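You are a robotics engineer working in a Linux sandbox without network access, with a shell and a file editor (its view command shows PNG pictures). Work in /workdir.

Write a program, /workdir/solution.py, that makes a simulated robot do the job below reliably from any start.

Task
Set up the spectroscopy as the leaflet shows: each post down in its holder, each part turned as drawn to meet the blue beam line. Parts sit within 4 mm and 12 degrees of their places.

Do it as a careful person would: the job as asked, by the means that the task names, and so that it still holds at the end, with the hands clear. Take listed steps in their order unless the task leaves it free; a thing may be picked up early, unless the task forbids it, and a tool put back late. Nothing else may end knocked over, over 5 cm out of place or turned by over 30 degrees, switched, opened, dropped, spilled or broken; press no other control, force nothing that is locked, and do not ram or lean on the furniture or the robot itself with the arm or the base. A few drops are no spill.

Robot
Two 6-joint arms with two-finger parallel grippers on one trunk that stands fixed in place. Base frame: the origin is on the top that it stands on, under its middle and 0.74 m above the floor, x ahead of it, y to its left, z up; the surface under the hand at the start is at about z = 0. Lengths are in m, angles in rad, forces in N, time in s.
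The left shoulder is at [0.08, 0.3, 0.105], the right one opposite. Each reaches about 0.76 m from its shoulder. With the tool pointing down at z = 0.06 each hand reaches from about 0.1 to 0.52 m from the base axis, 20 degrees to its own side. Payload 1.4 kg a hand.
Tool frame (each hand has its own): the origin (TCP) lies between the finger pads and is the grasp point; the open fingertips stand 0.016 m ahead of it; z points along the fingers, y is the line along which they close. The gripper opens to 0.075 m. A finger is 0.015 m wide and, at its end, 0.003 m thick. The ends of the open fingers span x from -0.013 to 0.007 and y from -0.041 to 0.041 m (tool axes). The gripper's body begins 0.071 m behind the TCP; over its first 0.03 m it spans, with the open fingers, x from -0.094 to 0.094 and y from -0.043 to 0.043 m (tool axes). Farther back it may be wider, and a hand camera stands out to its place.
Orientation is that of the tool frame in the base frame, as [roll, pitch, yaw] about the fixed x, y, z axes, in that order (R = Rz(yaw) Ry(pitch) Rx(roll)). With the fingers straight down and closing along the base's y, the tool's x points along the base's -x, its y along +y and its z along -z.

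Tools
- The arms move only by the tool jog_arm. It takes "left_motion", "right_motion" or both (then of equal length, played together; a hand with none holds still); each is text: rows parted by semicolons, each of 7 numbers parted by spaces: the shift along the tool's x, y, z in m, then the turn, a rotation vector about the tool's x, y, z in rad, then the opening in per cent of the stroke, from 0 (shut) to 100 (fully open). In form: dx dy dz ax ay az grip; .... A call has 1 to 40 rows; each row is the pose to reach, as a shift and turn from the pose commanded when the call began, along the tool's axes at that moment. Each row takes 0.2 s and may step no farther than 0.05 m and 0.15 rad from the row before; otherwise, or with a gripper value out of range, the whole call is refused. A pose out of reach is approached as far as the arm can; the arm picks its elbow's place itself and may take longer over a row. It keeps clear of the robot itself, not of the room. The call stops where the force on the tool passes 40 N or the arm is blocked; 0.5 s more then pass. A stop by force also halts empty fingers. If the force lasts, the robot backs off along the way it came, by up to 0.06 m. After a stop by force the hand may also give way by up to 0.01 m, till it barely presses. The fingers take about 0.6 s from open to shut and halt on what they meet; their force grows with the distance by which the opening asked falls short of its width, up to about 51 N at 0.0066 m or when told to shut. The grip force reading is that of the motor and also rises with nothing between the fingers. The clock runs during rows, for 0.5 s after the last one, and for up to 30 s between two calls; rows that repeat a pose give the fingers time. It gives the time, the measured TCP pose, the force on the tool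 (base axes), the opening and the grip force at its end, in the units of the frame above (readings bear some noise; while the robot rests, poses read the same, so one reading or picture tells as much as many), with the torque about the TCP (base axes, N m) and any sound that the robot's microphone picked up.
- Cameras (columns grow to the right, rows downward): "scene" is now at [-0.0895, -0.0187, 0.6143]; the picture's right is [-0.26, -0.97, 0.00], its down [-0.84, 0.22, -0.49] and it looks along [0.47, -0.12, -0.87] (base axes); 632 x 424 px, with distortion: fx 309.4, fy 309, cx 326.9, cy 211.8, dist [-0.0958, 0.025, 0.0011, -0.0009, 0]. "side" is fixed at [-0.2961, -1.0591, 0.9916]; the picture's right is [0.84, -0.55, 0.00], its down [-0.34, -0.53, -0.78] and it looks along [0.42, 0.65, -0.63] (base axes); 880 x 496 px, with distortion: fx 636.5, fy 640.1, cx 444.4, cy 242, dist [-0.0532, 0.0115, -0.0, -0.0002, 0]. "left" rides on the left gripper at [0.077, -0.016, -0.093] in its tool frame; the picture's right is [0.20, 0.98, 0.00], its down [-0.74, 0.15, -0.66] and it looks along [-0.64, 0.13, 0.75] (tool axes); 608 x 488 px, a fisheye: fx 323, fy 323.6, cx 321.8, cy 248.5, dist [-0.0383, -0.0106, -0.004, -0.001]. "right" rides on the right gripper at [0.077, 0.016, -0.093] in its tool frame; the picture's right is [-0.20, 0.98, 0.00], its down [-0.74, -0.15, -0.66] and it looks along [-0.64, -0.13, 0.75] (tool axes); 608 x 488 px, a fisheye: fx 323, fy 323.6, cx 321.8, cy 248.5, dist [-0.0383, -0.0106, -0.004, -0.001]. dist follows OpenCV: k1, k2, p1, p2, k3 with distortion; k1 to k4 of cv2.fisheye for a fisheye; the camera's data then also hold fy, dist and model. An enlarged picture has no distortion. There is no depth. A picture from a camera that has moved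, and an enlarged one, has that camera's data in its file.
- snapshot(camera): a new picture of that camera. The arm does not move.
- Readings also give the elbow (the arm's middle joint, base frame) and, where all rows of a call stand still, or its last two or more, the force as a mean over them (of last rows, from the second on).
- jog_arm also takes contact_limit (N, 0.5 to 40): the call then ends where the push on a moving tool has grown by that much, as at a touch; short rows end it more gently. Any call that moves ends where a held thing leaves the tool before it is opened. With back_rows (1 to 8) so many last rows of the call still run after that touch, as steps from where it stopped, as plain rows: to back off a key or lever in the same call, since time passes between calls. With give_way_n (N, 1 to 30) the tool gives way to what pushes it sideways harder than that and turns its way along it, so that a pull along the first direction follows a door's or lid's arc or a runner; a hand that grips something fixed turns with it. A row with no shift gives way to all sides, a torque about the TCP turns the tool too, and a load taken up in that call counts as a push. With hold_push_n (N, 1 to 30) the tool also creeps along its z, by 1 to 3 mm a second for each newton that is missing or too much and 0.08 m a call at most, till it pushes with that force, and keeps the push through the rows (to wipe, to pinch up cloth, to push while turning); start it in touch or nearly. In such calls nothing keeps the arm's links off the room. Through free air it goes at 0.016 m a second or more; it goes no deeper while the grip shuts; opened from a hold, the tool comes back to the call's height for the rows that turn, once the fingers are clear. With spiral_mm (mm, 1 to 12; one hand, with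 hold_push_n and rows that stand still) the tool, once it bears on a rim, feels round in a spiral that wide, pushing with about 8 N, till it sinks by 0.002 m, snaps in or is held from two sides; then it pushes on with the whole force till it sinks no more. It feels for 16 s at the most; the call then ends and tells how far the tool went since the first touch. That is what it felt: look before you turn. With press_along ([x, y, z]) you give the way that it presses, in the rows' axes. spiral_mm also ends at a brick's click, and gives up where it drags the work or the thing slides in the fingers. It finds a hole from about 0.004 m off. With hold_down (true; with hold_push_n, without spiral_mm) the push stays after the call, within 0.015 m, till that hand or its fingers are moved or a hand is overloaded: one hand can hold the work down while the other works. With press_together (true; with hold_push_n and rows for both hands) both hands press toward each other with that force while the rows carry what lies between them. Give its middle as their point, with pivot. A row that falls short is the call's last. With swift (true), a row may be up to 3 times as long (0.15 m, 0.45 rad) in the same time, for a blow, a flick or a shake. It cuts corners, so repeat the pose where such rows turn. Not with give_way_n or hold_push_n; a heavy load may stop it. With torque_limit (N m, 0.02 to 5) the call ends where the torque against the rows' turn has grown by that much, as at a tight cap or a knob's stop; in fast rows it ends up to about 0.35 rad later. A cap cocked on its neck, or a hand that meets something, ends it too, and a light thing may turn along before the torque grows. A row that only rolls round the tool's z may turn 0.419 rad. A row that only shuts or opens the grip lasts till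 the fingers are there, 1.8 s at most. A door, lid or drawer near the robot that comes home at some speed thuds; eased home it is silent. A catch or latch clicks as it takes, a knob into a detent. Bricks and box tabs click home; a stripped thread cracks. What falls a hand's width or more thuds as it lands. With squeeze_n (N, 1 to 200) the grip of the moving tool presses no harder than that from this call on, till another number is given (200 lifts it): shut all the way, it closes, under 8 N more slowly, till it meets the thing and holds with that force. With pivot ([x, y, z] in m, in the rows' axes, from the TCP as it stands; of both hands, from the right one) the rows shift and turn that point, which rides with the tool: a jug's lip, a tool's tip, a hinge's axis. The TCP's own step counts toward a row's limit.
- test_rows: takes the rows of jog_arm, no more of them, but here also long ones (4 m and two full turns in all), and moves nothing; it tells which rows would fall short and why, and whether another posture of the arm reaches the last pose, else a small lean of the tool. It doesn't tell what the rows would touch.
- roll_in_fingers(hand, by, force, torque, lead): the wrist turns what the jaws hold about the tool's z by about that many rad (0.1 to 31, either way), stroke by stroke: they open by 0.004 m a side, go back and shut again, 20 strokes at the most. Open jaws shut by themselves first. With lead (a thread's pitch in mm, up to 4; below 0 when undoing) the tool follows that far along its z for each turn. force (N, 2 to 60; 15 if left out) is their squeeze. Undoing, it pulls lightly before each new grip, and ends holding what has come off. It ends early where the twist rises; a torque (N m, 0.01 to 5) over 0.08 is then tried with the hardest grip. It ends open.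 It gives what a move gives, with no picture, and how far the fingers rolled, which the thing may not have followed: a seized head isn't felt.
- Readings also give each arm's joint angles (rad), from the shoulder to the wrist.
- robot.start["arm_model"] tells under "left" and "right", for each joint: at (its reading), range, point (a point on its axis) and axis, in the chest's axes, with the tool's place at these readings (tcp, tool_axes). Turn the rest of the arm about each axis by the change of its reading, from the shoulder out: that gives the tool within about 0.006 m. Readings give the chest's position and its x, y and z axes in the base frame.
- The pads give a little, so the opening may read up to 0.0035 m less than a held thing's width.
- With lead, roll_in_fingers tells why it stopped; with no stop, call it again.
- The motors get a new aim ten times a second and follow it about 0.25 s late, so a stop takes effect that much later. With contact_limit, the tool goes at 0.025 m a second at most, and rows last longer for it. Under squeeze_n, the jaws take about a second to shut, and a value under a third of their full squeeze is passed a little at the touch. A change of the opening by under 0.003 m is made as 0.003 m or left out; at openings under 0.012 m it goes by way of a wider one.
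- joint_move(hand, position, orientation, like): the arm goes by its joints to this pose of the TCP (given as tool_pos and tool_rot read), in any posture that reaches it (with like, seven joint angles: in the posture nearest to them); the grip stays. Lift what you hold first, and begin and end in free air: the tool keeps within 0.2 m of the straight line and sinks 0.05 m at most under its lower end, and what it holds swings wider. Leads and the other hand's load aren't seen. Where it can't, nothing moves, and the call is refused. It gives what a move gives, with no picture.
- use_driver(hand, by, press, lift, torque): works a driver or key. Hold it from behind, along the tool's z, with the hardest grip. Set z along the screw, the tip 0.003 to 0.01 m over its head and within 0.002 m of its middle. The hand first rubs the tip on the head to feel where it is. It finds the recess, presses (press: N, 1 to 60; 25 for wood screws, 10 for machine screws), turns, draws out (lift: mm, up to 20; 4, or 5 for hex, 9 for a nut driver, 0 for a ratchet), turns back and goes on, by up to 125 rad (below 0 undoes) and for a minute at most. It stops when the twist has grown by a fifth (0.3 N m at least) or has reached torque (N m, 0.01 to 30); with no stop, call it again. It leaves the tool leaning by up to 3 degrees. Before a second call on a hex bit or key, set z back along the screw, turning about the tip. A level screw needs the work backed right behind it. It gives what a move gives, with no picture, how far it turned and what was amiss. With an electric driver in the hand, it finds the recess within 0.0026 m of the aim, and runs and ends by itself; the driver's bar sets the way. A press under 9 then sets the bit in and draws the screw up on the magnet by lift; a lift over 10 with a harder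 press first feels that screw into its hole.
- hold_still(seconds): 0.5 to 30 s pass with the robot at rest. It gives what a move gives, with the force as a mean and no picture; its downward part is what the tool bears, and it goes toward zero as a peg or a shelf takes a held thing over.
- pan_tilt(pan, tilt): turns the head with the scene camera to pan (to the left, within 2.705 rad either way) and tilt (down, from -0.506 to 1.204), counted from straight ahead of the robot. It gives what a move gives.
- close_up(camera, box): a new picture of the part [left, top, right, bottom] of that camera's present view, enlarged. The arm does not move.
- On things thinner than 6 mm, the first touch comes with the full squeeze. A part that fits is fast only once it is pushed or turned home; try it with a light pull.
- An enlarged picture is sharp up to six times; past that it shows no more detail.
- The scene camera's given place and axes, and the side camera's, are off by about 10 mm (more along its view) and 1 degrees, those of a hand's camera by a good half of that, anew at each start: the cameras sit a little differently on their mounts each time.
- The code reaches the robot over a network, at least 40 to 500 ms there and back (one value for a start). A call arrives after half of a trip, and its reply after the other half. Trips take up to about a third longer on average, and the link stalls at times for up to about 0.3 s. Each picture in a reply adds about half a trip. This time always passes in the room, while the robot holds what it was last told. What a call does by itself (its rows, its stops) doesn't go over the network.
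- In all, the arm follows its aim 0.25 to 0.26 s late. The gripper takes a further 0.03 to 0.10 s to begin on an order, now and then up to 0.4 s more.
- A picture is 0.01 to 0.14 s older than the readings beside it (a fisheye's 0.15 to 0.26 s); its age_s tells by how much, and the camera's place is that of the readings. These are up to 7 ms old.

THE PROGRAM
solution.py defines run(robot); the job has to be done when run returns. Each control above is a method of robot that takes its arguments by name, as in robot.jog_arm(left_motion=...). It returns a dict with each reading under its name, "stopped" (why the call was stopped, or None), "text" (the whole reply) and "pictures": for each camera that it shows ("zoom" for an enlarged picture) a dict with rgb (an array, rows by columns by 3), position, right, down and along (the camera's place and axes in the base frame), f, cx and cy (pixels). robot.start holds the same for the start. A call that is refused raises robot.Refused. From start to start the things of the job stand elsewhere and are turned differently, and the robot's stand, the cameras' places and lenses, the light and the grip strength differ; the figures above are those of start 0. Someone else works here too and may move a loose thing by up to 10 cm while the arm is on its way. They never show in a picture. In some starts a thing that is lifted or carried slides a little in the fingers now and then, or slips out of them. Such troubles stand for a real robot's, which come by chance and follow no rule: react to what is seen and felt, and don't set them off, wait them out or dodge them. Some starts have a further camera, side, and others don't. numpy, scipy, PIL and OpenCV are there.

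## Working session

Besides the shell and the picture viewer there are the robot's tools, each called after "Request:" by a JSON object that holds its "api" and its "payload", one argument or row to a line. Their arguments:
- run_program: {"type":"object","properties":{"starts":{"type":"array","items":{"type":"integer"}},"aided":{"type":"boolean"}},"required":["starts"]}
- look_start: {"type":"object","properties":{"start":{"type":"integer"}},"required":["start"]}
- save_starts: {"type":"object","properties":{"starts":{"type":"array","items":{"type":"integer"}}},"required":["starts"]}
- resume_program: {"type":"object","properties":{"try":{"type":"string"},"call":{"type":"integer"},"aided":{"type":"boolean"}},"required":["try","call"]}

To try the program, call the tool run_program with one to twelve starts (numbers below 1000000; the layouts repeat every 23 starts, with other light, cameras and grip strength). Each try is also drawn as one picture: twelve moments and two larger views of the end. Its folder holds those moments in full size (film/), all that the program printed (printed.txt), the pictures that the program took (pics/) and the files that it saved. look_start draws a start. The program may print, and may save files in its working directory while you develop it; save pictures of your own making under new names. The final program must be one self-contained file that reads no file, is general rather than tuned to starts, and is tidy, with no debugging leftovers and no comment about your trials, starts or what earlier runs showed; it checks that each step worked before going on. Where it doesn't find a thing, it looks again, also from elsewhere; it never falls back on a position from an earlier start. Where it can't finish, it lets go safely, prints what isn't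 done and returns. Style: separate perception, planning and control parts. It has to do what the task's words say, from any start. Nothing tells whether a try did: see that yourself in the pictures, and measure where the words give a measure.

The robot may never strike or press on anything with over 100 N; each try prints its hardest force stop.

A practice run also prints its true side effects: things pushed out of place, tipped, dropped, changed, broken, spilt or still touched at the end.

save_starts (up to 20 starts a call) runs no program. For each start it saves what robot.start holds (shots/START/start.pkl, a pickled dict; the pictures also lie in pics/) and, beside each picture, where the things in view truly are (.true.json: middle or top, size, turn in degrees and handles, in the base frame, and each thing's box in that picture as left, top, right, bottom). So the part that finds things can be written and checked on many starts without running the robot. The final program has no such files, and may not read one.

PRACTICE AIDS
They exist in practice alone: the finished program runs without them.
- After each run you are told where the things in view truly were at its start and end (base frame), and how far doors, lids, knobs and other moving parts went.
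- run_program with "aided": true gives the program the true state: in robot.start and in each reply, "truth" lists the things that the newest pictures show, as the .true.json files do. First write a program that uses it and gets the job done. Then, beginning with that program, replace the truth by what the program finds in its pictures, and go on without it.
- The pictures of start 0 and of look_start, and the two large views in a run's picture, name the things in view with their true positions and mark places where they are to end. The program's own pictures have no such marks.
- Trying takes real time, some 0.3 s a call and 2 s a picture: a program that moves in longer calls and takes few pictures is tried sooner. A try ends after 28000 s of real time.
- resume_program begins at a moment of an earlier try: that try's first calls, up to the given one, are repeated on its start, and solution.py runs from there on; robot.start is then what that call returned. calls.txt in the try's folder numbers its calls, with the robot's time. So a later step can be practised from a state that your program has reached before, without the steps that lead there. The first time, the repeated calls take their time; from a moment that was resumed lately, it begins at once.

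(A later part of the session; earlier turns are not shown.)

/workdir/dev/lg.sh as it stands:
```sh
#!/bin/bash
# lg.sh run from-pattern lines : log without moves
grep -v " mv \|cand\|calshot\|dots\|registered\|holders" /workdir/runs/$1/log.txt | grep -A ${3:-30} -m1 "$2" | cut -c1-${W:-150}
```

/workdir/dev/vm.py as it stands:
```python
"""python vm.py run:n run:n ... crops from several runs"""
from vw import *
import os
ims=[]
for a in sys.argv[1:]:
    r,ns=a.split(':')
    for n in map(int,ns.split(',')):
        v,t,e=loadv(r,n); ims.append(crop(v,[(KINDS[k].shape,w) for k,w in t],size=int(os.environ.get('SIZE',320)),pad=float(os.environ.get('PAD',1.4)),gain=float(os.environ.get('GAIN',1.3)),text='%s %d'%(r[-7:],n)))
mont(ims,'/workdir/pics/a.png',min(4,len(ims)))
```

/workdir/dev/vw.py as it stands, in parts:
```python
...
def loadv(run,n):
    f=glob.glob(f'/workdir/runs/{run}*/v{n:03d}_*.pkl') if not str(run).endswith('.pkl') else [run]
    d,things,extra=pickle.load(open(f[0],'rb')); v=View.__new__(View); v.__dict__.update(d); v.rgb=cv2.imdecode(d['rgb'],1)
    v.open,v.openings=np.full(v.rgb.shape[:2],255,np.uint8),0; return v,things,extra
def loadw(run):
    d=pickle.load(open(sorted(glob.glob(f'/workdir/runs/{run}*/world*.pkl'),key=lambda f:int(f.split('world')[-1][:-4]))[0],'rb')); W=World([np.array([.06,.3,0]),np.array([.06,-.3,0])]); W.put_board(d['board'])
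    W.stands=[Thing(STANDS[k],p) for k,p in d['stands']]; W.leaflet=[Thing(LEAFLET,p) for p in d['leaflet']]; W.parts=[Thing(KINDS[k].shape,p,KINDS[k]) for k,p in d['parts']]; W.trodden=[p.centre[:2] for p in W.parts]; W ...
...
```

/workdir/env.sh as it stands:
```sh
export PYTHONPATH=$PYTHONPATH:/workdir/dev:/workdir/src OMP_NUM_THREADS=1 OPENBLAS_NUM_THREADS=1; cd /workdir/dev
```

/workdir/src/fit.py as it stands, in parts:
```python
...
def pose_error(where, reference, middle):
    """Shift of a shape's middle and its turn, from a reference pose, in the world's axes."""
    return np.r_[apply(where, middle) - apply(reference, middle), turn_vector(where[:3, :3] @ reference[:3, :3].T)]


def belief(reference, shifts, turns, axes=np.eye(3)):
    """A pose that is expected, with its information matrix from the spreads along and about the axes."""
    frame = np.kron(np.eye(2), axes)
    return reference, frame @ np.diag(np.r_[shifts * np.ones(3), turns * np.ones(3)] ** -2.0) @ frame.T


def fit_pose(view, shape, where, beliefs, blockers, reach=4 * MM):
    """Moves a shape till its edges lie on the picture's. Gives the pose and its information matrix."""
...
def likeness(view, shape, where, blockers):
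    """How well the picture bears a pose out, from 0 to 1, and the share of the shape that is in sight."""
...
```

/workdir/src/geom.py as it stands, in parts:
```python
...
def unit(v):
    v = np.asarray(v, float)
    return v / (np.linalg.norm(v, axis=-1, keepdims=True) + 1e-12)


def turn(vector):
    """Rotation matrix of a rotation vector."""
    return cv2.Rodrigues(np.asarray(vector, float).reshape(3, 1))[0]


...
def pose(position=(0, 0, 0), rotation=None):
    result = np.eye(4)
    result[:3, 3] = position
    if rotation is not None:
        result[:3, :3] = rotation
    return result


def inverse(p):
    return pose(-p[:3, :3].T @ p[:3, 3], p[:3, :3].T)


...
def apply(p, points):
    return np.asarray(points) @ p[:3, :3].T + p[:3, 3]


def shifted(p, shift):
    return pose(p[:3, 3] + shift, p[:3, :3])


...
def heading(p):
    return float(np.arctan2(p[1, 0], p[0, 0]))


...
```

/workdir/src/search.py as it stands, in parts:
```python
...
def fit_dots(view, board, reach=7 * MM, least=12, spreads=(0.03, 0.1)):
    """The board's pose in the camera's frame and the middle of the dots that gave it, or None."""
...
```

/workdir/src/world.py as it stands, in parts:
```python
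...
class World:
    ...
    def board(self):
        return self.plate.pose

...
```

```bash
cd /workdir; W=130 dev/lg.sh 023_start78 "PLAN cube [0-9]" 50 | grep -v "^\[.*\]      "; sed -n 60,135p src/parts.py
```

```text
[ 915  850] PLAN cube 14.5 R w20/28/36 lean 29/30 goal
[ 920  856]   update cube 0.36 sight 1.00 [ 0.1 -1.2 -0.2] [-0.   0.2 -0.4] at [ 468.2 -221.2   11.5] v071_cube
[ 920  856] PRINT there is no room for the fingers at the cube
[ 920  856] PLAN cube 16.1 R w20/28/36 lean 29/30 goal
[ 923  859]   update cube 0.37 sight 1.00 [ 0.2 -0.6 -0.6] [-0.1  0.2 -0.2] at [ 468.5 -221.8   11. ] v072_cube
[ 926  863]   update cube 0.45 sight 1.00 [-91.6 -27.1  22.3] [65.  70.4 51. ] at [ 376.8 -248.8   33.2] v073_cube
[ 926  863] PRINT the cube lies differently than planned for
[ 927  863] PLAN cube inf 
[ 927  863] PLAN cell 8.7 R w25/41/41 lean 30/30 goal
[ 933  870]   update cell 0.37 sight 1.00 [0. 0. 0.] [ 0.  -0.   0.3] at [ 556.4 -441.    11.7] v074_cell
[ 936  874]   update cell 0.45 sight 1.00 [0. 0. 0.] [ 0.1  0.  -0. ] at [ 556.4 -441.    11.7] v075_cell
[ 941  881]  closed cell width 24.6 of 25.4 [ 0.1 -0.8 -0.4] [0.  0.1 0. ]
[ 945  884]   inhand 0.47 0.47 [-0.7 -0.1  0. ] [-0.  -0.1 -0.1] v076_held
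[ 947  884]    route 18 lack 1.2
[ 959  896]   inhand 0.43 0.43 [-0.  -0.2 -0.1] [-0.  -0.1  0.1] v077_held
[ 959  896]   update cradle 0.30 sight 0.63 [-0.3  0.9 -1.4] [-0.4  0.1  0.1] at [357.1 -94.5  62. ] v078_cradle
[ 963  900]   inhand 0.44 0.44 [ 0.9  0.2 -0.8] [-0.  -0.  -0.1] v079_held
[ 963  900]   update cradle 0.33 sight 0.52 [-0.1 -0.2 -0.2] [-0.5  0.1 -0.2] at [357.  -94.7  61.8] v080_cradle
[ 971  907]  down to -0.5 [-0.7  0.2  4.3] [ 0.2 -0.2 -0.2] F [-1.1 -1.   1.3]
[ 975  909]  down to -2.5 [-0.3 -0.1  3.6] [ 0.3 -0.5 -0.3] F [ 0.  -0.4  2.5]
[ 981  915]   update cell 0.55 sight 0.91 [-0.2 -1.4  3.7] [ 1.2 -0.  -0.6] at [356.8 -95.6 104.5] v081_cell
[ 996  934]   review cell 0.43 w3.0 [ 0.3  0.4 -1.2] [-0.7  5.3 -0.2]
[ 997  934] PLAN cube inf 
[ 998  934] PLAN cube inf 
[ 999  934] PLAN room for cube 1.9 R w40/56/56 lean 15/15 H7
[1006  944]   update mirror 0.33 sight 0.91 [-0.1 -0.4 -0.2] [-0.1  0.2 -0. ] at [ 401.8 -256.1   75.1] v082_mirror
[1011  948]   update mirror 0.31 sight 0.91 [ 0.2 -0.1 -0. ] [-0.   0.2 -0.2] at [ 402.  -256.2   75.1] v083_mirror
[1018  958]  closed mirror width 41.3 of 40.8 [ 0.  -0.1 -0.3] [-0.2 -0.1  0. ]
[1024  962]   inhand 0.39 0.39 [-0.1 -0.5 -0.8] [-0.5  0.1  0.2] v084_held
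[1033  968]   inhand 0.26 0.26 [-0.3 -0.1  0.5] [ 0.2  0.3 -0. ] v085_held
[1038  971]   inhand 0.25 0.25 [0.1 0.1 0. ] [ 0.   0.  -0.4] v086_held
[1046  979]  down to 22.7 [-0.4 -0.1 22.3] [0.1 0.1 0.1] F [ 0.4  0.  -1. ]
[1051  982]  down to -2.5 [1.1 0.3 5.8] [ 0.4 -0.3  0.2] F [1.3 1.1 5.4]
[1054  984]  down to -5.5 [2.2 0.8 5.7] [ 0.8 -0.9  0.6] F [0.6 0.7 8.2]
[1058  986]  down to -8.5 [2.4 0.7 1.4] [ 0.7 -0.8  0.7] F [-0.3  0.6  8.1]
[1064  991]   update mirror 0.33 sight 0.91 [ 0.5 -0.3  1.5] [ 0.   0.2 -2. ] at [ 219.1 -122.    75.7] v087_mirror
[1065  991] PLAN cube 20.2 R w20/36/36 lean 21/0 table, R w20/36/36 lean 44/45 goal
[1071  999]   update cube 0.02 sight 0.80 [-0.2 -2.1 -0.7] [-0.2  0.9 -1.4] at [ 376.6 -250.9   32.5] v088_cube
[1071  999] PRINT the cube is not where it was
[1087 1021]   review cube 0.07 w2.8 [-3.7 -0.4 -0.9] [ 1.1 -0.2 -0.7]
[1111 1027] world 3 1 []


def vees(xs, floor, paint):
    """The four wedges on which the cell lies."""
    return [solid([(s * x, t * y, floor + z) for x in xs for y, z in ((4.4, 0), (14.3, 10.1), (18.5, 5.9), (12.6, 0))],
                  paint) for s in SIGNS for t in SIGNS]


def cradle_shape():
    ends = [block(sorted((40 * s, 43 * s)), (-18, 18), (60.5, 70.9), "steel") for s in SIGNS]
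    return Shape([post(55.9), block((-43, 43), (-18, 18), (55.9, 60.5), "steel")] + ends
                 + vees((27.2, 38.1), 60.5, "steel"))


def jacket_shape():
    walls = [block((-26.5, 26.5), sorted((17.5 * s, 13.4 * s)), (0, 31.5), "orange") for s in SIGNS]
    return Shape([block((-26.5, 26.5), (-17.5, 17.5), (27.2, 31.5), "orange")] + walls,
                 [outline(square(21.5, 13.2, 31.5), Z)])


def cell_shape():
    bands = [rod(0, (0, 12.7), sorted((18.2 * s, 24 * s)), 12.8, "gold") for s in SIGNS]
    return Shape([rod(0, (0, 12.7), (-37.5, 37.5), 12.65, "glass")] + bands)


def cube_shape():
    line = [(9.4 * s + 0.6 * t, -9.4 * s + 0.6 * t, z) for s in SIGNS for t in SIGNS for z in (19.9, 20.2)]
    return Shape([block((-10, 10), (-10, 10), (0, 20), "glass"), solid(line, "black")], spacing=1.2 * MM)


class Kind:
    """A kind of part. Each grip is (point between the pads, closing axis, width, cost)."""

    def __init__(self, name, shape, paint, fold, grips, squeeze=200, has_post=True, stands=True, rests=None):
        self.name, self.shape, self.paint, self.fold = name, shape, paint, fold
        self.squeeze, self.has_post, self.stands = squeeze, has_post, stands
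        self.grips = [(np.array(point) * MM, axis, width * MM, cost) for point, axis, width, cost in grips]
        self.symmetries = [pose(rotation=turn(Z * k * 2 * np.pi / fold)) for k in range(fold)]
        self.usual_rests = rests or [np.eye(3)]
        self.other_rests = []
        for rest in shape.resting_turns() if name != "cell" else [turn(Y * np.pi / 2)]:
            if all(rest[2] @ (other @ twin[:3, :3])[2] < 0.97
                   for other in self.usual_rests + self.other_rests for twin in self.symmetries):
                self.other_rests.append(rest)


def mirror_grips():
    return ([((17, -4.95, 92), Y, 50.7, 0.5), ((-17, -4.95, 58), Y, 50.7, 1.0), ((15, 6.75, 65), Y, 27.3, 0.8),
             ((-14, 15.95, 89), Y, 8.9, 1.5), ((0, 0, 64), X, 44, 0.2), ((0, 17, 88), X, 40.8, 0),
             ((0, 16, 75), X, 40.8, 0.2), ((17.5, 0, 75), Z, 44, 0.8)]
            + [((x, 17, 75), Z, 40.8, 0.8) for x in (-14, 0, 14)])


def make_kinds():
    by_post = [((0, 0, 43), spin @ X, 12.7, 2.5) for spin in spins(12, np.pi)]
    cell_grips = [((x, 0, 12.7), spin @ Y, 25.4, abs(x) / 10) for x in (0, -21, 21)
                  for spin in (turn(X * roll) for roll in np.arange(-4, 5) * np.pi / 12)]
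    cradle_grips = ([((x, 0, 58), turn(X * roll) @ Y, 36, 6 * abs(roll) + abs(x) / 12)
                     for x, roll in ((0, 0), (0, -0.25), (0, 0.25), (-16, 0), (16, 0))]
                    + [((35.1 * s, 12 * t, 72), X, 15.8, 3) for s in SIGNS for t in SIGNS]
                    + [((0, 0, 22), spin @ X, 12.7, 4) for spin in spins(12, np.pi)])
    cube_grips = ([((0, 0, 15.5), axis, 20, 0) for axis in (X, Y)] + [((0, 0, 10), Z, 20, 2)]
                  + [(4.5 * s * np.cross(Z, axis) + Z * z, axis, 20, 1) for axis in (X, Y) for s in SIGNS
                     for z in (5.5, 14.5)])
    jacket_grips = [((0, 0, 24), Y, 35, 0), ((0, 0, 27), X, 53, 1.5), ((0, 0, 8), Y, 35, 2)] + [
        (point, axis, width, 1.5) for s in SIGNS for point, axis, width in
        (((17 * s, 0, 24), Y, 35), ((0, 15.4 * s, 24), X, 53), ((0, 15.4 * s, 8), X, 53))]
    kinds = [
        Kind("mirror", mirror_shape(), "red", 1, mirror_grips() + by_post, stands=False,
             rests=[turn(-Y * np.pi / 2), np.eye(3), turn(-X * np.pi / 2)]),
        Kind("cradle", cradle_shape(), None, 2, cradle_grips + by_post),
        Kind("cube table", cube_table_shape(), "purple", 4, [((0, 0, 62), axis, 32, 0) for axis in (X, Y)] + by_post),
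        Kind("detector", detector_shape(), "green", 1,
             [((0, 0, 82), X, 36, 0), ((0, 0, 72), X, 36, 0.2), ((0, 2.7, 81), Y, 27, 1.5)]
             + [((13 * s, 0, 89), Y, 21.6, 1.2) for s in SIGNS] + by_post),
        Kind("iris", iris_shape(), "black", 2,
```

```bash
cd /workdir; . env.sh; grep -n "def cube_table_shape" -A8 ../src/parts.py; for r in /workdir/runs/02[0-3]_*; do grep -v " mv \|cand\|calshot\|dots\|registered\|holders" $r/log.txt | awk -v r=$(basename $r) '/PLAN/{on=($0 ~ /PLAN cube [0-9]/); if(on){print r, $0; n=0}} on&&/update cube [0-9]|closed|down to/{ if(/down to/){n++; if(n>3) next}; print "     ", $0}' | cut -c1-130; done | sed 's/\[ *[0-9]* *[0-9]*\] //' | head -150; python vm.py 023_start114:47,48,49,50,51,52 023_start78:72,73
```

```text
29:def cube_table_shape():
30-    wall = [(x, s * y, z) for s in SIGNS for x, y, z in
31-            ((16, 14, 65), (16, 14, 70), (15, 15, 65), (15, 15, 70), (10.4, 10.4, 65), (10.4, 10.4, 68.8),
32-             (11.4, 11.4, 70))]
33-    floor = [corner for z in (55.4, 65) for corner in square(16, 14, z) + square(14, 16, z)]
34-    walls = [solid(np.round(np.array(wall) @ turn(Z * k * np.pi / 2), 6), "purple") for k in range(4)]
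35-    return Shape([post(55.4), solid(floor, "purple")] + walls)
36-
37-
022_start69 PLAN cube 4.3 R w20/36/36 lean 14/14 goal
        update cube 0.53 sight 1.00 [-0.8  1.3 -0.2] [0.2 0.7 0. ] at [ 290.8 -526.6   10.2] v068_cube
        update cube 0.50 sight 1.00 [-0.3  0.5  0. ] [ 0.   0.5 -0.1] at [ 290.5 -526.2   10.3] v069_cube
       closed cube width 19.6 of 20.0 [-0.4 -0.4 -0.2] [-0.1  0.   0. ]
       down to -1.4 [1.7 0.6 5.6] [ 0.8 -1.   0.1] F [0.5 0.6 3.5]
       down to -1.4 [-1.4 -0.3  1.8] [ 0.2 -0.4 -0.1] F [0.5 0.5 0.2]
       down to -2.5 [-1.3 -0.1  1.7] [ 0.2 -0.4  0.2] F [1.9 1.2 1.7]
        update cube 0.50 sight 0.75 [-1.2 -0.4  2.7] [-0.6  0.5 -0.3] at [308.2 -28.1 103.5] v077_cube
022_start70 PLAN cube 10.4 R w20/36/36 lean 15/15 table, R w20/36/36 lean 15/14 goal
        update cube 0.63 sight 0.96 [-0.5 -0.3  0. ] [-0.4  0.6  0.1] at [ 155.7 -289.1   10.1] v046_cube
        update cube 0.63 sight 0.99 [-0.1 -0.1  0. ] [-0.2  0.4 -0.3] at [ 155.6 -289.2   10.1] v047_cube
       closed cube width 19.5 of 20.0 [0.7 0.4 0.2] [ 0.2 -0.3  0.2]
       down to -2.5 [ 1.8  0.4 -0.2] [-0.  -0.4 -0. ] F [ 0.1  0.2 -0.7]
       down to -2.5 [ 1.7  0.8 -0.3] [-0.  -0.4  0.2] F [ 1.7 -0.1  1.3]
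        update cube 0.67 sight 1.00 [ 0.7 -0.1 -1.2] [-1.3 -1.3 -0.2] at [ 440.7 -350.1    8.9] v050_cube
022_start70 PLAN cube 4.5 R w20/36/36 lean 13/14 goal
        update cube 0.54 sight 1.00 [-0.8 -1.3  1.7] [0.5 0.3 0.2] at [ 440.  -351.4   10.5] v051_cube
        update cube 0.55 sight 1.00 [ 0.   0.  -0.1] [0.1 0.4 0.1] at [ 440.  -351.4   10.4] v052_cube
       closed cube width 19.5 of 20.0 [-0.2  0.6 -1.1] [0.1 0.1 0.1]
       down to -1.4 [-0.   1.9  6.3] [ 1.  -0.5 -0. ] F [-0.6 -0.5  3.3]
       down to -1.4 [-2.4  1.7  7.7] [ 1.  -0.2 -0.3] F [-0.9  0.1  4.2]
       down to -1.4 [2.2 0.2 7.1] [ 0.7 -1.  -0.1] F [-0.4 -0.4  2.1]
022_start70 PLAN cube 4.1 R w20/0/36 lean 13/13 goal
       down to -1.4 [0.1 0.5 6.4] [ 1.1 -0.4  0.3] F [1.5 1.6 4.4]
       down to -1.4 [-1.7  1.   7. ] [ 0.9 -0.4 -0. ] F [-0.5 -0.4  3. ]
       down to -1.4 [2.9 0.9 7. ] [ 1.  -1.1 -0. ] F [ 0.4 -0.5  3.2]
022_start70 PLAN cube 5.1 R w20/0/36 lean 13/14 goal
       down to -1.4 [2.1 1.4 7.1] [ 0.9 -0.9 -0.1] F [-1.5 -1.8  2. ]
       down to -1.4 [-0.7  1.6  6.2] [ 1.  -0.7 -0. ] F [1.  1.  4.1]
       down to -1.4 [ 2.4 -0.1  7.2] [ 0.9 -0.7 -0.2] F [-2.7 -1.2  1.7]
        update cube 0.55 sight 0.76 [-0.1 -1.4  2.3] [-0.1 -1.6 -0.2] at [258.4 -39.8 103.1] v096_cube
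022_start71 PLAN cube 4.7 R w20/36/36 lean 14/14 goal
        update cube 0.52 sight 1.00 [0. 0. 0.] [-0.5 -0.2  0.1] at [ 453.3 -107.8   11.7] v101_cube
        update cube 0.45 sight 1.00 [ 0.  0. -0.] [-0.3  0.3  0.3] at [ 453.3 -107.8   11.7] v102_cube
       closed cube width 19.5 of 20.0 [ 1.  -0.1 -0.4] [-0.  -0.1 -0. ]
       down to -1.4 [1.3 1.6 7.2] [ 0.9 -0.7 -0. ] F [1.7 2.1 2.9]
       down to -1.4 [2.7 0.2 6.7] [ 0.7 -0.8 -0.1] F [0.5 1.8 4.2]
       down to -1.4 [-1.9  1.3  7.5] [ 0.9 -0.6 -0.1] F [0.2 0.9 3.5]
        update cube 0.55 sight 0.75 [-0.7 -1.7  3. ] [-0.9 -1.  -0.8] at [307.8  69.7 103.8] v116_cube
022_start71 PLAN cube 4.1 L w20/36/36 lean 15/15 goal
        update cube 0.57 sight 0.72 [ 0.5  0.6 -0.7] [0.4 0.6 0.8] at [308.3  70.3 103.1] v117_cube
        update cube 0.58 sight 0.72 [-0.1  0.  -0.1] [0.  0.5 0.2] at [308.2  70.4 102.9] v118_cube
       closed cube width 19.6 of 20.0 [-0.3  0.1 -0.4] [ 0.1 -0.3 -0.1]
       down to -1.4 [ 1.1 -1.7  3.2] [-0.6 -0.8 -0.1] F [-0.6  0.7  1.4]
       down to -2.5 [ 1.4 -2.   3. ] [-0.9 -1.  -0.1] F [ 0.3 -0.4  1.5]
        update cube 0.50 sight 0.85 [-2.6  0.9  0.9] [-2.3 -5.1  0.7] at [305.7  71.7 101.7] v124_cube
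022_start73 PLAN cube 6.3 R w20/36/36 lean 44/45 goal
        update cube 0.63 sight 1.00 [0. 0. 0.] [0.3 0.2 0.8] at [166.2 116.9  12.3] v051_cube
        update cube 0.48 sight 1.00 [0. 0. 0.] [ 0.   0.2 -0.2] at [166.2 116.9  12.3] v052_cube
       closed cube width 19.7 of 20.0 [-0.9 -0.6 -0.4] [-0.1 -0.2  0.1]
       down to -1.4 [1.2 2.7 6.6] [ 1.1 -0.6  0.3] F [0.7 1.4 0.8]
       down to -1.4 [1.6 2.5 7.1] [ 0.7 -0.7 -0.1] F [-0.6  0.5  0.7]
       down to -1.4 [-0.2 -0.3  5.7] [ 0.7 -0.1 -0. ] F [-1.1 -2.   0.2]
022_start73 PLAN cube 6.4 R w20/0/36 lean 44/44 goal
       down to -1.4 [0.5 0.7 6.1] [ 0.6 -0.2  0. ] F [-3.4 -1.8 -1.2]
       down to -1.4 [-0.4  0.7  4.2] [ 0.3  0.1 -0.1] F [1.1 0.3 3. ]
       down to -1.4 [-0.4 -0.9  4.8] [ 0.5 -0.3  0.1] F [-1.2 -2.9 -1.4]
022_start73 PLAN cube 7.3 R w20/0/36 lean 42/42 goal
       down to -1.4 [3.  4.  6.5] [ 1.4 -1.  -0.2] F [0.  1.  0.3]
       down to -1.4 [-1.   1.8  4.2] [0.4 0.  0.4] F [-0.3 -1.5  1.7]
       down to -1.4 [ 1.2 -1.   4.3] [ 0.5 -0.2 -0. ] F [-2.  -3.1  0.5]
022_start73 PLAN cube 8.4 R w20/0/36 lean 43/43 goal
       down to -1.4 [-0.8  1.   6.4] [ 0.7 -0.4  0.3] F [-1.8 -2.6 -1.6]
       down to -1.4 [1.1 4.  6.7] [ 1.3 -0.5  0.4] F [1.2 1.6 2.3]
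       down to -1.4 [ 0.2 -1.3  2.5] [0.5 0.  0.1] F [-0.5 -0.7 -0.2]
        update cube 0.52 sight 0.74 [-0.4 -0.8  1.9] [-0.5  2.9 -2.1] at [398.8 181.4 102.7] v110_cube
022_start75 PLAN cube 6.5 R w20/36/36 lean 44/45 goal
        update cube 0.36 sight 1.00 [-0.1  0.1 -0. ] [ 0.1 -0.1 -0.4] at [186.4 276.8  10.1] v076_cube
        update cube 0.44 sight 1.00 [-0.1  0.  -0. ] [0.2 0.2 0.8] at [186.3 276.8  10.1] v077_cube
       closed cube width 19.7 of 20.0 [0.1 1.  0.9] [ 0.1 -0.1  0.1]
       down to -1.4 [1.6 2.4 7. ] [ 0.8 -0.8 -0.1] F [ 2.4 -1.5  3.9]
       down to -1.4 [2.6 2.5 6.6] [ 0.5 -1.3 -0. ] F [1.2 0.1 1.6]
       down to -1.4 [ 0.9 -1.3  1.8] [ 0.2 -0.9 -0.2] F [ 0.5 -1.3  0.5]
        update cube 0.36 sight 0.50 [-0.7  0.1  2.2] [ 0.5 -1.  -2.1] at [ 402.7 -181.   103. ] v087_cube
022_start76 PLAN cube 5.8 L w20/36/36 lean 14/15 goal
        update cube 0.49 sight 1.00 [-0.8  0.3  1.8] [-0.5  0.1 -0. ] at [470.5 207.4  11.6] v075_cube
        update cube 0.54 sight 1.00 [ 0.2  0.1 -0. ] [-0.   0.1 -0.4] at [470.7 207.5  11.5] v076_cube
       closed cube width 19.4 of 20.0 [-0.3 -0.4  0.9] [ 0.  -0.1  0.1]
       down to -1.4 [ 2.1 -0.6  5.8] [-0.1 -1.3 -0.2] F [1.4 0.  4.3]
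       down to -1.4 [1.7 2.  6.2] [-0.1 -0.9  0.1] F [ 1.3 -1.2  4. ]
       down to -1.4 [ 1.5 -1.7  5.9] [ 0.  -1.1 -0.2] F [ 1.9 -1.2  4.2]
        update cube 0.48 sight 0.74 [-0.7 -0.2  1.2] [0.8 0.2 0.7] at [400.7 221.7 102. ] v088_cube
022_start77 PLAN cube 4.2 R w20/36/36 lean 14/15 goal
        update cube 0.54 sight 1.00 [ 0.3 -0.5 -0.8] [-0.4  0.3  0.1] at [314.9 -99.6  10. ] v051_cube
        update cube 0.58 sight 1.00 [ 0.2 -0.2 -0.2] [-0.5  0.3 -0. ] at [315.1 -99.8   9.8] v052_cube
       closed cube width 19.6 of 20.0 [ 0.4 -0.5  0.3] [ 0.1  0.  -0. ]
       down to -1.4 [0.4 1.2 8.1] [ 0.9 -0.7  0.3] F [-0.2 -1.3  3.9]
       down to -1.4 [0.5 1.3 7.2] [ 1.  -1.   0.1] F [-0.3 -0.4  3.3]
       down to -1.4 [2.3 0.8 8.3] [ 1.  -0.4  0.1] F [-0.2 -0.1  4. ]
        update cube 0.60 sight 0.74 [-1.4 -0.1  2.2] [-0.4 -1.   0.2] at [221.1 -12.5 103. ] v070_cube
022_start91 PLAN cube 5.7 R w20/36/36 lean 29/29 goal
        update cube 0.64 sight 0.98 [-0.3  0.1 -3.3] [ 0.1  0.5 -0. ] at [ 541.8 -314.     8.4] v065_cube
        update cube 0.57 sight 0.97 [ 0.1  0.3 -0.8] [-0.2 -1.   0.1] at [ 542.  -313.8    7.6] v066_cube
       closed cube width 19.5 of 20.0 [0.1 0.4 1. ] [ 0.1 -0.2  0.1]
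       down to -1.4 [-0.8  3.6  4.4] [ 1.1 -0.3  0.2] F [-1.3  0.8  0.2]
       down to -1.4 [2.2 1.5 3.8] [ 0.7 -0.5  0.1] F [0.5 2.1 0.2]
       down to -1.4 [-1.4  1.   4.3] [ 0.6 -0.3  0.1] F [0.2 0.8 0.7]
        update cube 0.59 sight 0.97 [-2.7  0.4  2.1] [ 2.5 -2.5  0.5] at [294.6  91.  102.9] v080_cube
022_start91 PLAN cube 4.0 L w20/36/36 lean 9/14 goal
        update cube 0.54 sight 0.90 [ 0.9 -0.9  0.6] [-6.4 -6.  -6.3] at [295.8  91.2 105.7] v118_cube
        update cube 0.43 sight 0.89 [ 0.1  0.1 -0.1] [-0.9 -1.   0.4] at [295.9  91.3 105.6] v119_cube
022_start91 PLAN cube 4.1 L w20/36/36 lean 19/14 goal
        update cube 0.41 sight 0.89 [-0.2  0.2  0.1] [-0.4 -0.4  0.3] at [295.8  91.4 105.6] v120_cube
        update cube 0.42 sight 0.89 [-0.1  0.  -0. ] [-0.2 -0.3  0.2] at [295.7  91.5 105.6] v121_cube
       closed cube width 19.5 of 20.0 [-0.7  0.5 -0.9] [0.  0.1 0.2]
       down to -1.4 [-0.7 -1.3  6. ] [-1.  -0.8 -0.3] F [ 1.3 -0.5  4.2]
       down to -1.4 [ 4.6 -2.1  6.7] [-0.9 -1.  -0.2] F [ 0.9 -1.2  5.2]
       down to -1.4 [-0.1 -2.3  6.4] [-1.  -1.  -0.1] F [0.3 0.  4. ]
        update cube 0.35 sight 0.84 [0.3 1.2 2. ] [-1.6 -2.6  1.2] at [298.   90.2 102.8] v137_cube
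023_start114 PLAN cube 8.4 R w20/36/36 lean 29/30 goal
        update cube 0.49 sight 1.00 [-0. -3.  3.] [-0.4  0.3 -0.9] at [ 544.5 -320.4   13.1] v047_cube
        update cube 0.48 sight 1.00 [-0.3 -0.1 -0. ] [ 0.  -0.  -0.2] at [ 544.2 -320.4   13.1] v048_cube
       closed cube width 19.6 of 20.0 [-1.9  1.3 -2.4] [ 0.1  0.4 -0. ]
       down to -1.4 [2.  1.3 7.4] [ 1.1 -0.7 -0.2] F [-1.3 -3.4 -0.6]
       down to -1.4 [5.6 1.4 7.3] [ 1.1 -0.9 -0. ] F [1.1 1.5 2.6]
       down to -1.4 [-0.5  3.2  7.8] [ 1.4 -0.7  0.1] F [0.  0.1 1.1]
023_start114 PLAN cube 7.1 R w20/0/36 lean 30/30 goal
       down to -1.4 [1.7 0.3 7.1] [ 0.6 -1.1  0. ] F [-0.2 -0.3  2.3]
       down to -1.4 [3.8 0.9 7.5] [ 1.1 -0.8  0. ] F [-0.3 -2.3  0.6]
       down to -1.4 [-0.8  0.4  7.1] [ 0.3 -0.9  0.1] F [-1.3 -0.9  1.3]
023_start114 PLAN cube 8.5 R w20/0/36 lean 34/34 goal
       down to -1.4 [0.7 1.3 7.7] [ 0.8 -0.7  0.2] F [0.8 1.5 2.8]
       down to -1.4 [3.3 0.8 7.4] [ 1.  -0.9  0. ] F [-0.4 -2.7  1. ]
       down to -1.4 [0.3 0.8 7.3] [ 0.8 -0.8  0.3] F [-0.6 -1.1  1.4]
023_start114 PLAN cube 9.8 R w20/0/36 lean 37/38 goal
       down to -1.4 [1.6 0.5 7.1] [ 0.8 -0.7 -0.1] F [0.9 2.3 2.3]
       down to -1.4 [4.3 1.1 7.3] [ 0.7 -0.9 -0.3] F [-0.1  0.2  2.1]
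       down to -1.4 [0.2 0.6 6.9] [ 0.7 -0.9 -0.1] F [-0.9 -0.4  1.6]
        update cube 0.40 sight 0.73 [-3.5  0.8  3.1] [ 0.4 -0.5 -1.3] at [297.5  88.3 103.9] v250_cube
023_start72 PLAN cube 4.7 R w20/36/36 lean 14/14 goal
        update cube 0.68 sight 1.00 [ 0.5  0.7 -1.6] [-0.8 -0.1  0.3] at [ 438.4 -462.8    7.4] v072_cube
        update cube 0.72 sight 1.00 [ 0.3  0.2 -0.9] [-0.7 -0.4  0.1] at [ 438.7 -462.6    6.5] v073_cube
       closed cube width 19.7 of 20.0 [-0.9  0.2 -2.4] [ 0.1  0.1 -0.1]
       down to -1.4 [2.5 1.9 4. ] [ 0.7 -0.6 -0.2] F [-0.2  1.   1.8]
       down to -1.4 [0.2 1.7 4.1] [ 0.9 -0.7  0.1] F [-0.7 -0.1  0.5]
       down to -1.4 [ 2.  -0.5  4. ] [ 0.3 -0.5 -0.1] F [0.6 2.1 4.3]
        update cube 0.62 sight 0.84 [0.1 0.2 0.2] [ 2.  -1.2  0.3] at [306.5  31.9 101. ] v099_cube
023_start74 PLAN cube 4.4 R w20/36/36 lean 12/15 goal
        update cube 0.56 sight 1.00 [-0.2  0.   1.9] [-0.3 -0.7 -0. ] at [ 207.3 -141.2    8. ] v057_cube
        update cube 0.57 sight 1.00 [-0.2  0.   0.3] [-0.2 -0.3 -0. ] at [ 207.1 -141.2    8.3] v058_cube
       closed cube width 19.4 of 20.0 [ 0.1  0.1 -0.2] [-0.2  0.1  0.1]
       down to -1.4 [0.2 2.4 6.6] [ 1.2 -0.3  0.2] F [-0.2  0.1  2.6]
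       down to -1.4 [0.1 4.1 6.5] [ 1.  -0.7  0.1] F [-0.8 -1.7  2.1]
       down to -1.4 [-0.5 -1.7  2.4] [ 0.5 -0.2 -0.3] F [0.1 0.5 2. ]
        update cube 0.57 sight 0.76 [ 0.1 -1.6  2.5] [-0.7 -1.3 -1.4] at [252.1 -10.9 103.3] v068_cube
023_start78 PLAN cube 14.5 R w20/28/36 lean 29/30 goal
        update cube 0.36 sight 1.00 [ 0.1 -1.2 -0.2] [-0.   0.2 -0.4] at [ 468.2 -221.2   11.5] v071_cube
023_start78 PLAN cube 16.1 R w20/28/36 lean 29/30 goal
        update cube 0.37 sight 1.00 [ 0.2 -0.6 -0.6] [-0.1  0.2 -0.2] at [ 468.5 -221.8   11. ] v072_cube
        update cube 0.45 sight 1.00 [-91.6 -27.1  22.3] [65.  70.4 51. ] at [ 376.8 -248.8   33.2] v073_cube
```

View /workdir/pics/a.png

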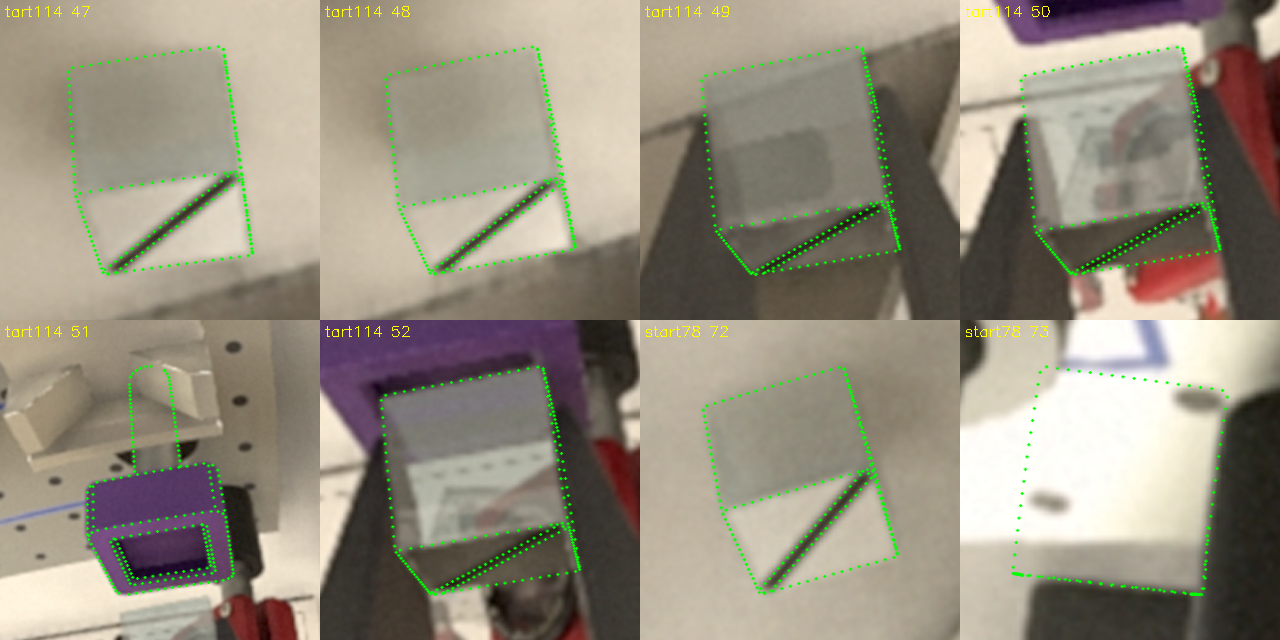

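```bash
cd /workdir; . env.sh; cat ../src/goals.py; cat > bias.py <<'E'
"""depth bias of fits of seated parts"""
from vw import *
import os,re
rows={}
for d in sorted(glob.glob('/workdir/runs/02[23]_*')):
    W=loadw(os.path.basename(d))
    for f in sorted(glob.glob(d+'/v*.pkl')):
        if 'held' in f: continue
        kind=re.sub(r'.*v\d+_|\.pkl','',f)
        if len(sys.argv)>1 and kind not in sys.argv[1:]: continue
        _,things,_=pickle.load(open(f,'rb')); k,w=things[0]; K=KINDS[k]; loc=inverse(W.board)@w; dist=np.linalg.norm(HOLDERS-loc[:2,3],axis=1); n=dist.argmin()
        h={'cube':65*MM,'cell':62.4*MM,'jacket':61.4*MM}.get(k,0)
        if dist[n]>.004 or abs(loc[2,3]-HOLDER_FLOOR-h)>.005: continue
        if k=='cell': nom=shifted(w,0); c=apply(w,K.shape.middle); nom=shifted(w,apply(W.board,np.r_[HOLDERS[n],HOLDER_FLOOR+h+.0127])-c)
        else: nom=W.board@pose((*HOLDERS[n],HOLDER_FLOOR+h),turn(Z*heading(loc)))
        v,_,_=loadv(f,0)
        if not fit_dots(v,W.board,6*MM,5,(3*MM,0.004)): continue
        fit,info=fit_pose(v,K.shape,w,[belief(nom,.02,(.012,.012,.1))],[],3*MM); sc=likeness(v,K.shape,fit,[])[0]
        if sc<.35: continue
        c=apply(nom,K.shape.middle); ray=c-v.pose[:3,3]; D=np.linalg.norm(ray); ray/=D; side=unit(np.cross(ray,Z)); up=np.cross(side,ray); e=pose_error(fit,nom,K.shape.middle)[:3]
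        rows.setdefault(k,[]).append((D*1e3,np.degrees(np.arcsin(-ray[2])),e@ray*1e3,e@side*1e3,e@up*1e3,e[2]*1e3,sc))
np.set_printoptions(precision=1,suppress=True,linewidth=150)
for k,r in rows.items():
    r=np.array(r); print('%-11s'%k,len(r),'D,elev,ray,side,up,z med',np.median(r,0)[:6],'mad',1.48*np.median(np.abs(r-np.median(r,0)),0)[2:6])
    if len(sys.argv)>1: print(r)
E
python bias.py
```

```text
from plan import *
#--
# ======================================================================
# Planning, part 3: what the leaflet asks for
# ======================================================================

def nearest_twin(part, wanted):
    """Among the poses that look the same as a part's, the one nearest to a wanted pose."""
    where = min((part.pose @ twin for twin in part.kind.symmetries), key=lambda p: gap(p, wanted)[1])
    if part.kind.name == "cell":
        roll = turn_vector(inverse(where) @ wanted)[0]
        where = where @ turned_about(np.eye(4), part.shape.middle, turn(X * roll))
    return where


def misfit(part, goal):
    """How far a part is from a goal, as a share of what is aimed at, which is well inside the task's limits."""
    error = pose_error(nearest_twin(part, goal), goal, part.shape.middle)
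    return max(np.linalg.norm(error[:2]) / (3 * MM), error[2] / (3 * MM), -error[2] / (6 * MM),
               np.linalg.norm(error[3:]) / 0.1)


def goals_of(world, name):
    """The places that meet a step of the leaflet; none, while the part that bears them is not set up."""
    kind, seat, degrees = STEPS[name]
    if kind.has_post:
        number = int(np.argmin(np.linalg.norm(HOLDERS - np.array(seat) * MM, axis=1)))
        return [Place(in_holder(world, number, np.radians(degrees)) @ twin, holder=number, final=True)
                for twin in kind.symmetries]
    carriers = [part_of(world, other, 2.0) for other in seat[1:]]
    if not all(carriers):
        return []
    period = 2 * np.pi / carriers[0].kind.fold
    drawn = heading(world.board) + np.radians(degrees) - heading(carriers[0].pose)
    where = carriers[0].pose @ pose(Z * seat[0] * MM, turn(Z * period * round(drawn / period)))
    where[2, 3] = HOLDER_FLOOR + seat[0] * MM
    return [Place(where @ twin, carriers=carriers, final=True) for twin in kind.symmetries]


def part_of(world, name, tolerance):
    """The part that meets a step of the leaflet, or None."""
    return next((part for goal in goals_of(world, name)[:1] for part in world.parts
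                 if part.kind is STEPS[name][0] and not part.held and misfit(part, goal.pose) < tolerance), None)
mirror      129 D,elev,ray,side,up,z med [184.1  62.1  -1.5   0.2   1.2   1.9] mad [1.  0.4 0.5 0.9]
cradle      19 D,elev,ray,side,up,z med [180.2  53.8  -1.9  -0.1   1.3   2.4] mad [0.7 0.1 0.4 0.6]
cube table  50 D,elev,ray,side,up,z med [178.1  51.5  -0.9   0.    1.2   1.4] mad [0.6 0.1 0.3 0.4]
detector    28 D,elev,ray,side,up,z med [186.1  51.1   0.4   0.1   1.2   0.4] mad [0.7 0.1 0.2 0.6]
cube        16 D,elev,ray,side,up,z med [166.7  47.9  -3.3  -0.2   1.2   3.3] mad [3.2 0.2 0.7 2.4]
cell        66 D,elev,ray,side,up,z med [161.8  51.1  -3.4  -0.1   1.4   3.5] mad [1.7 0.7 0.6 1.1]
waveplate   12 D,elev,ray,side,up,z med [185.2  53.7   0.8  -0.    1.2   0.1] mad [0.6 0.1 0.5 0.5]
collimator  22 D,elev,ray,side,up,z med [193.1  58.7   1.3  -0.1   1.5  -0.3] mad [0.8 0.2 0.6 0.9]
jacket      12 D,elev,ray,side,up,z med [170.4  49.    0.6   0.2   1.2   0.3] mad [0.7 0.7 0.6 0.5]
iris        11 D,elev,ray,side,up,z med [183.2  50.6   2.2   0.    1.4  -0.9] mad [1.4 0.2 0.2 1.6]
```

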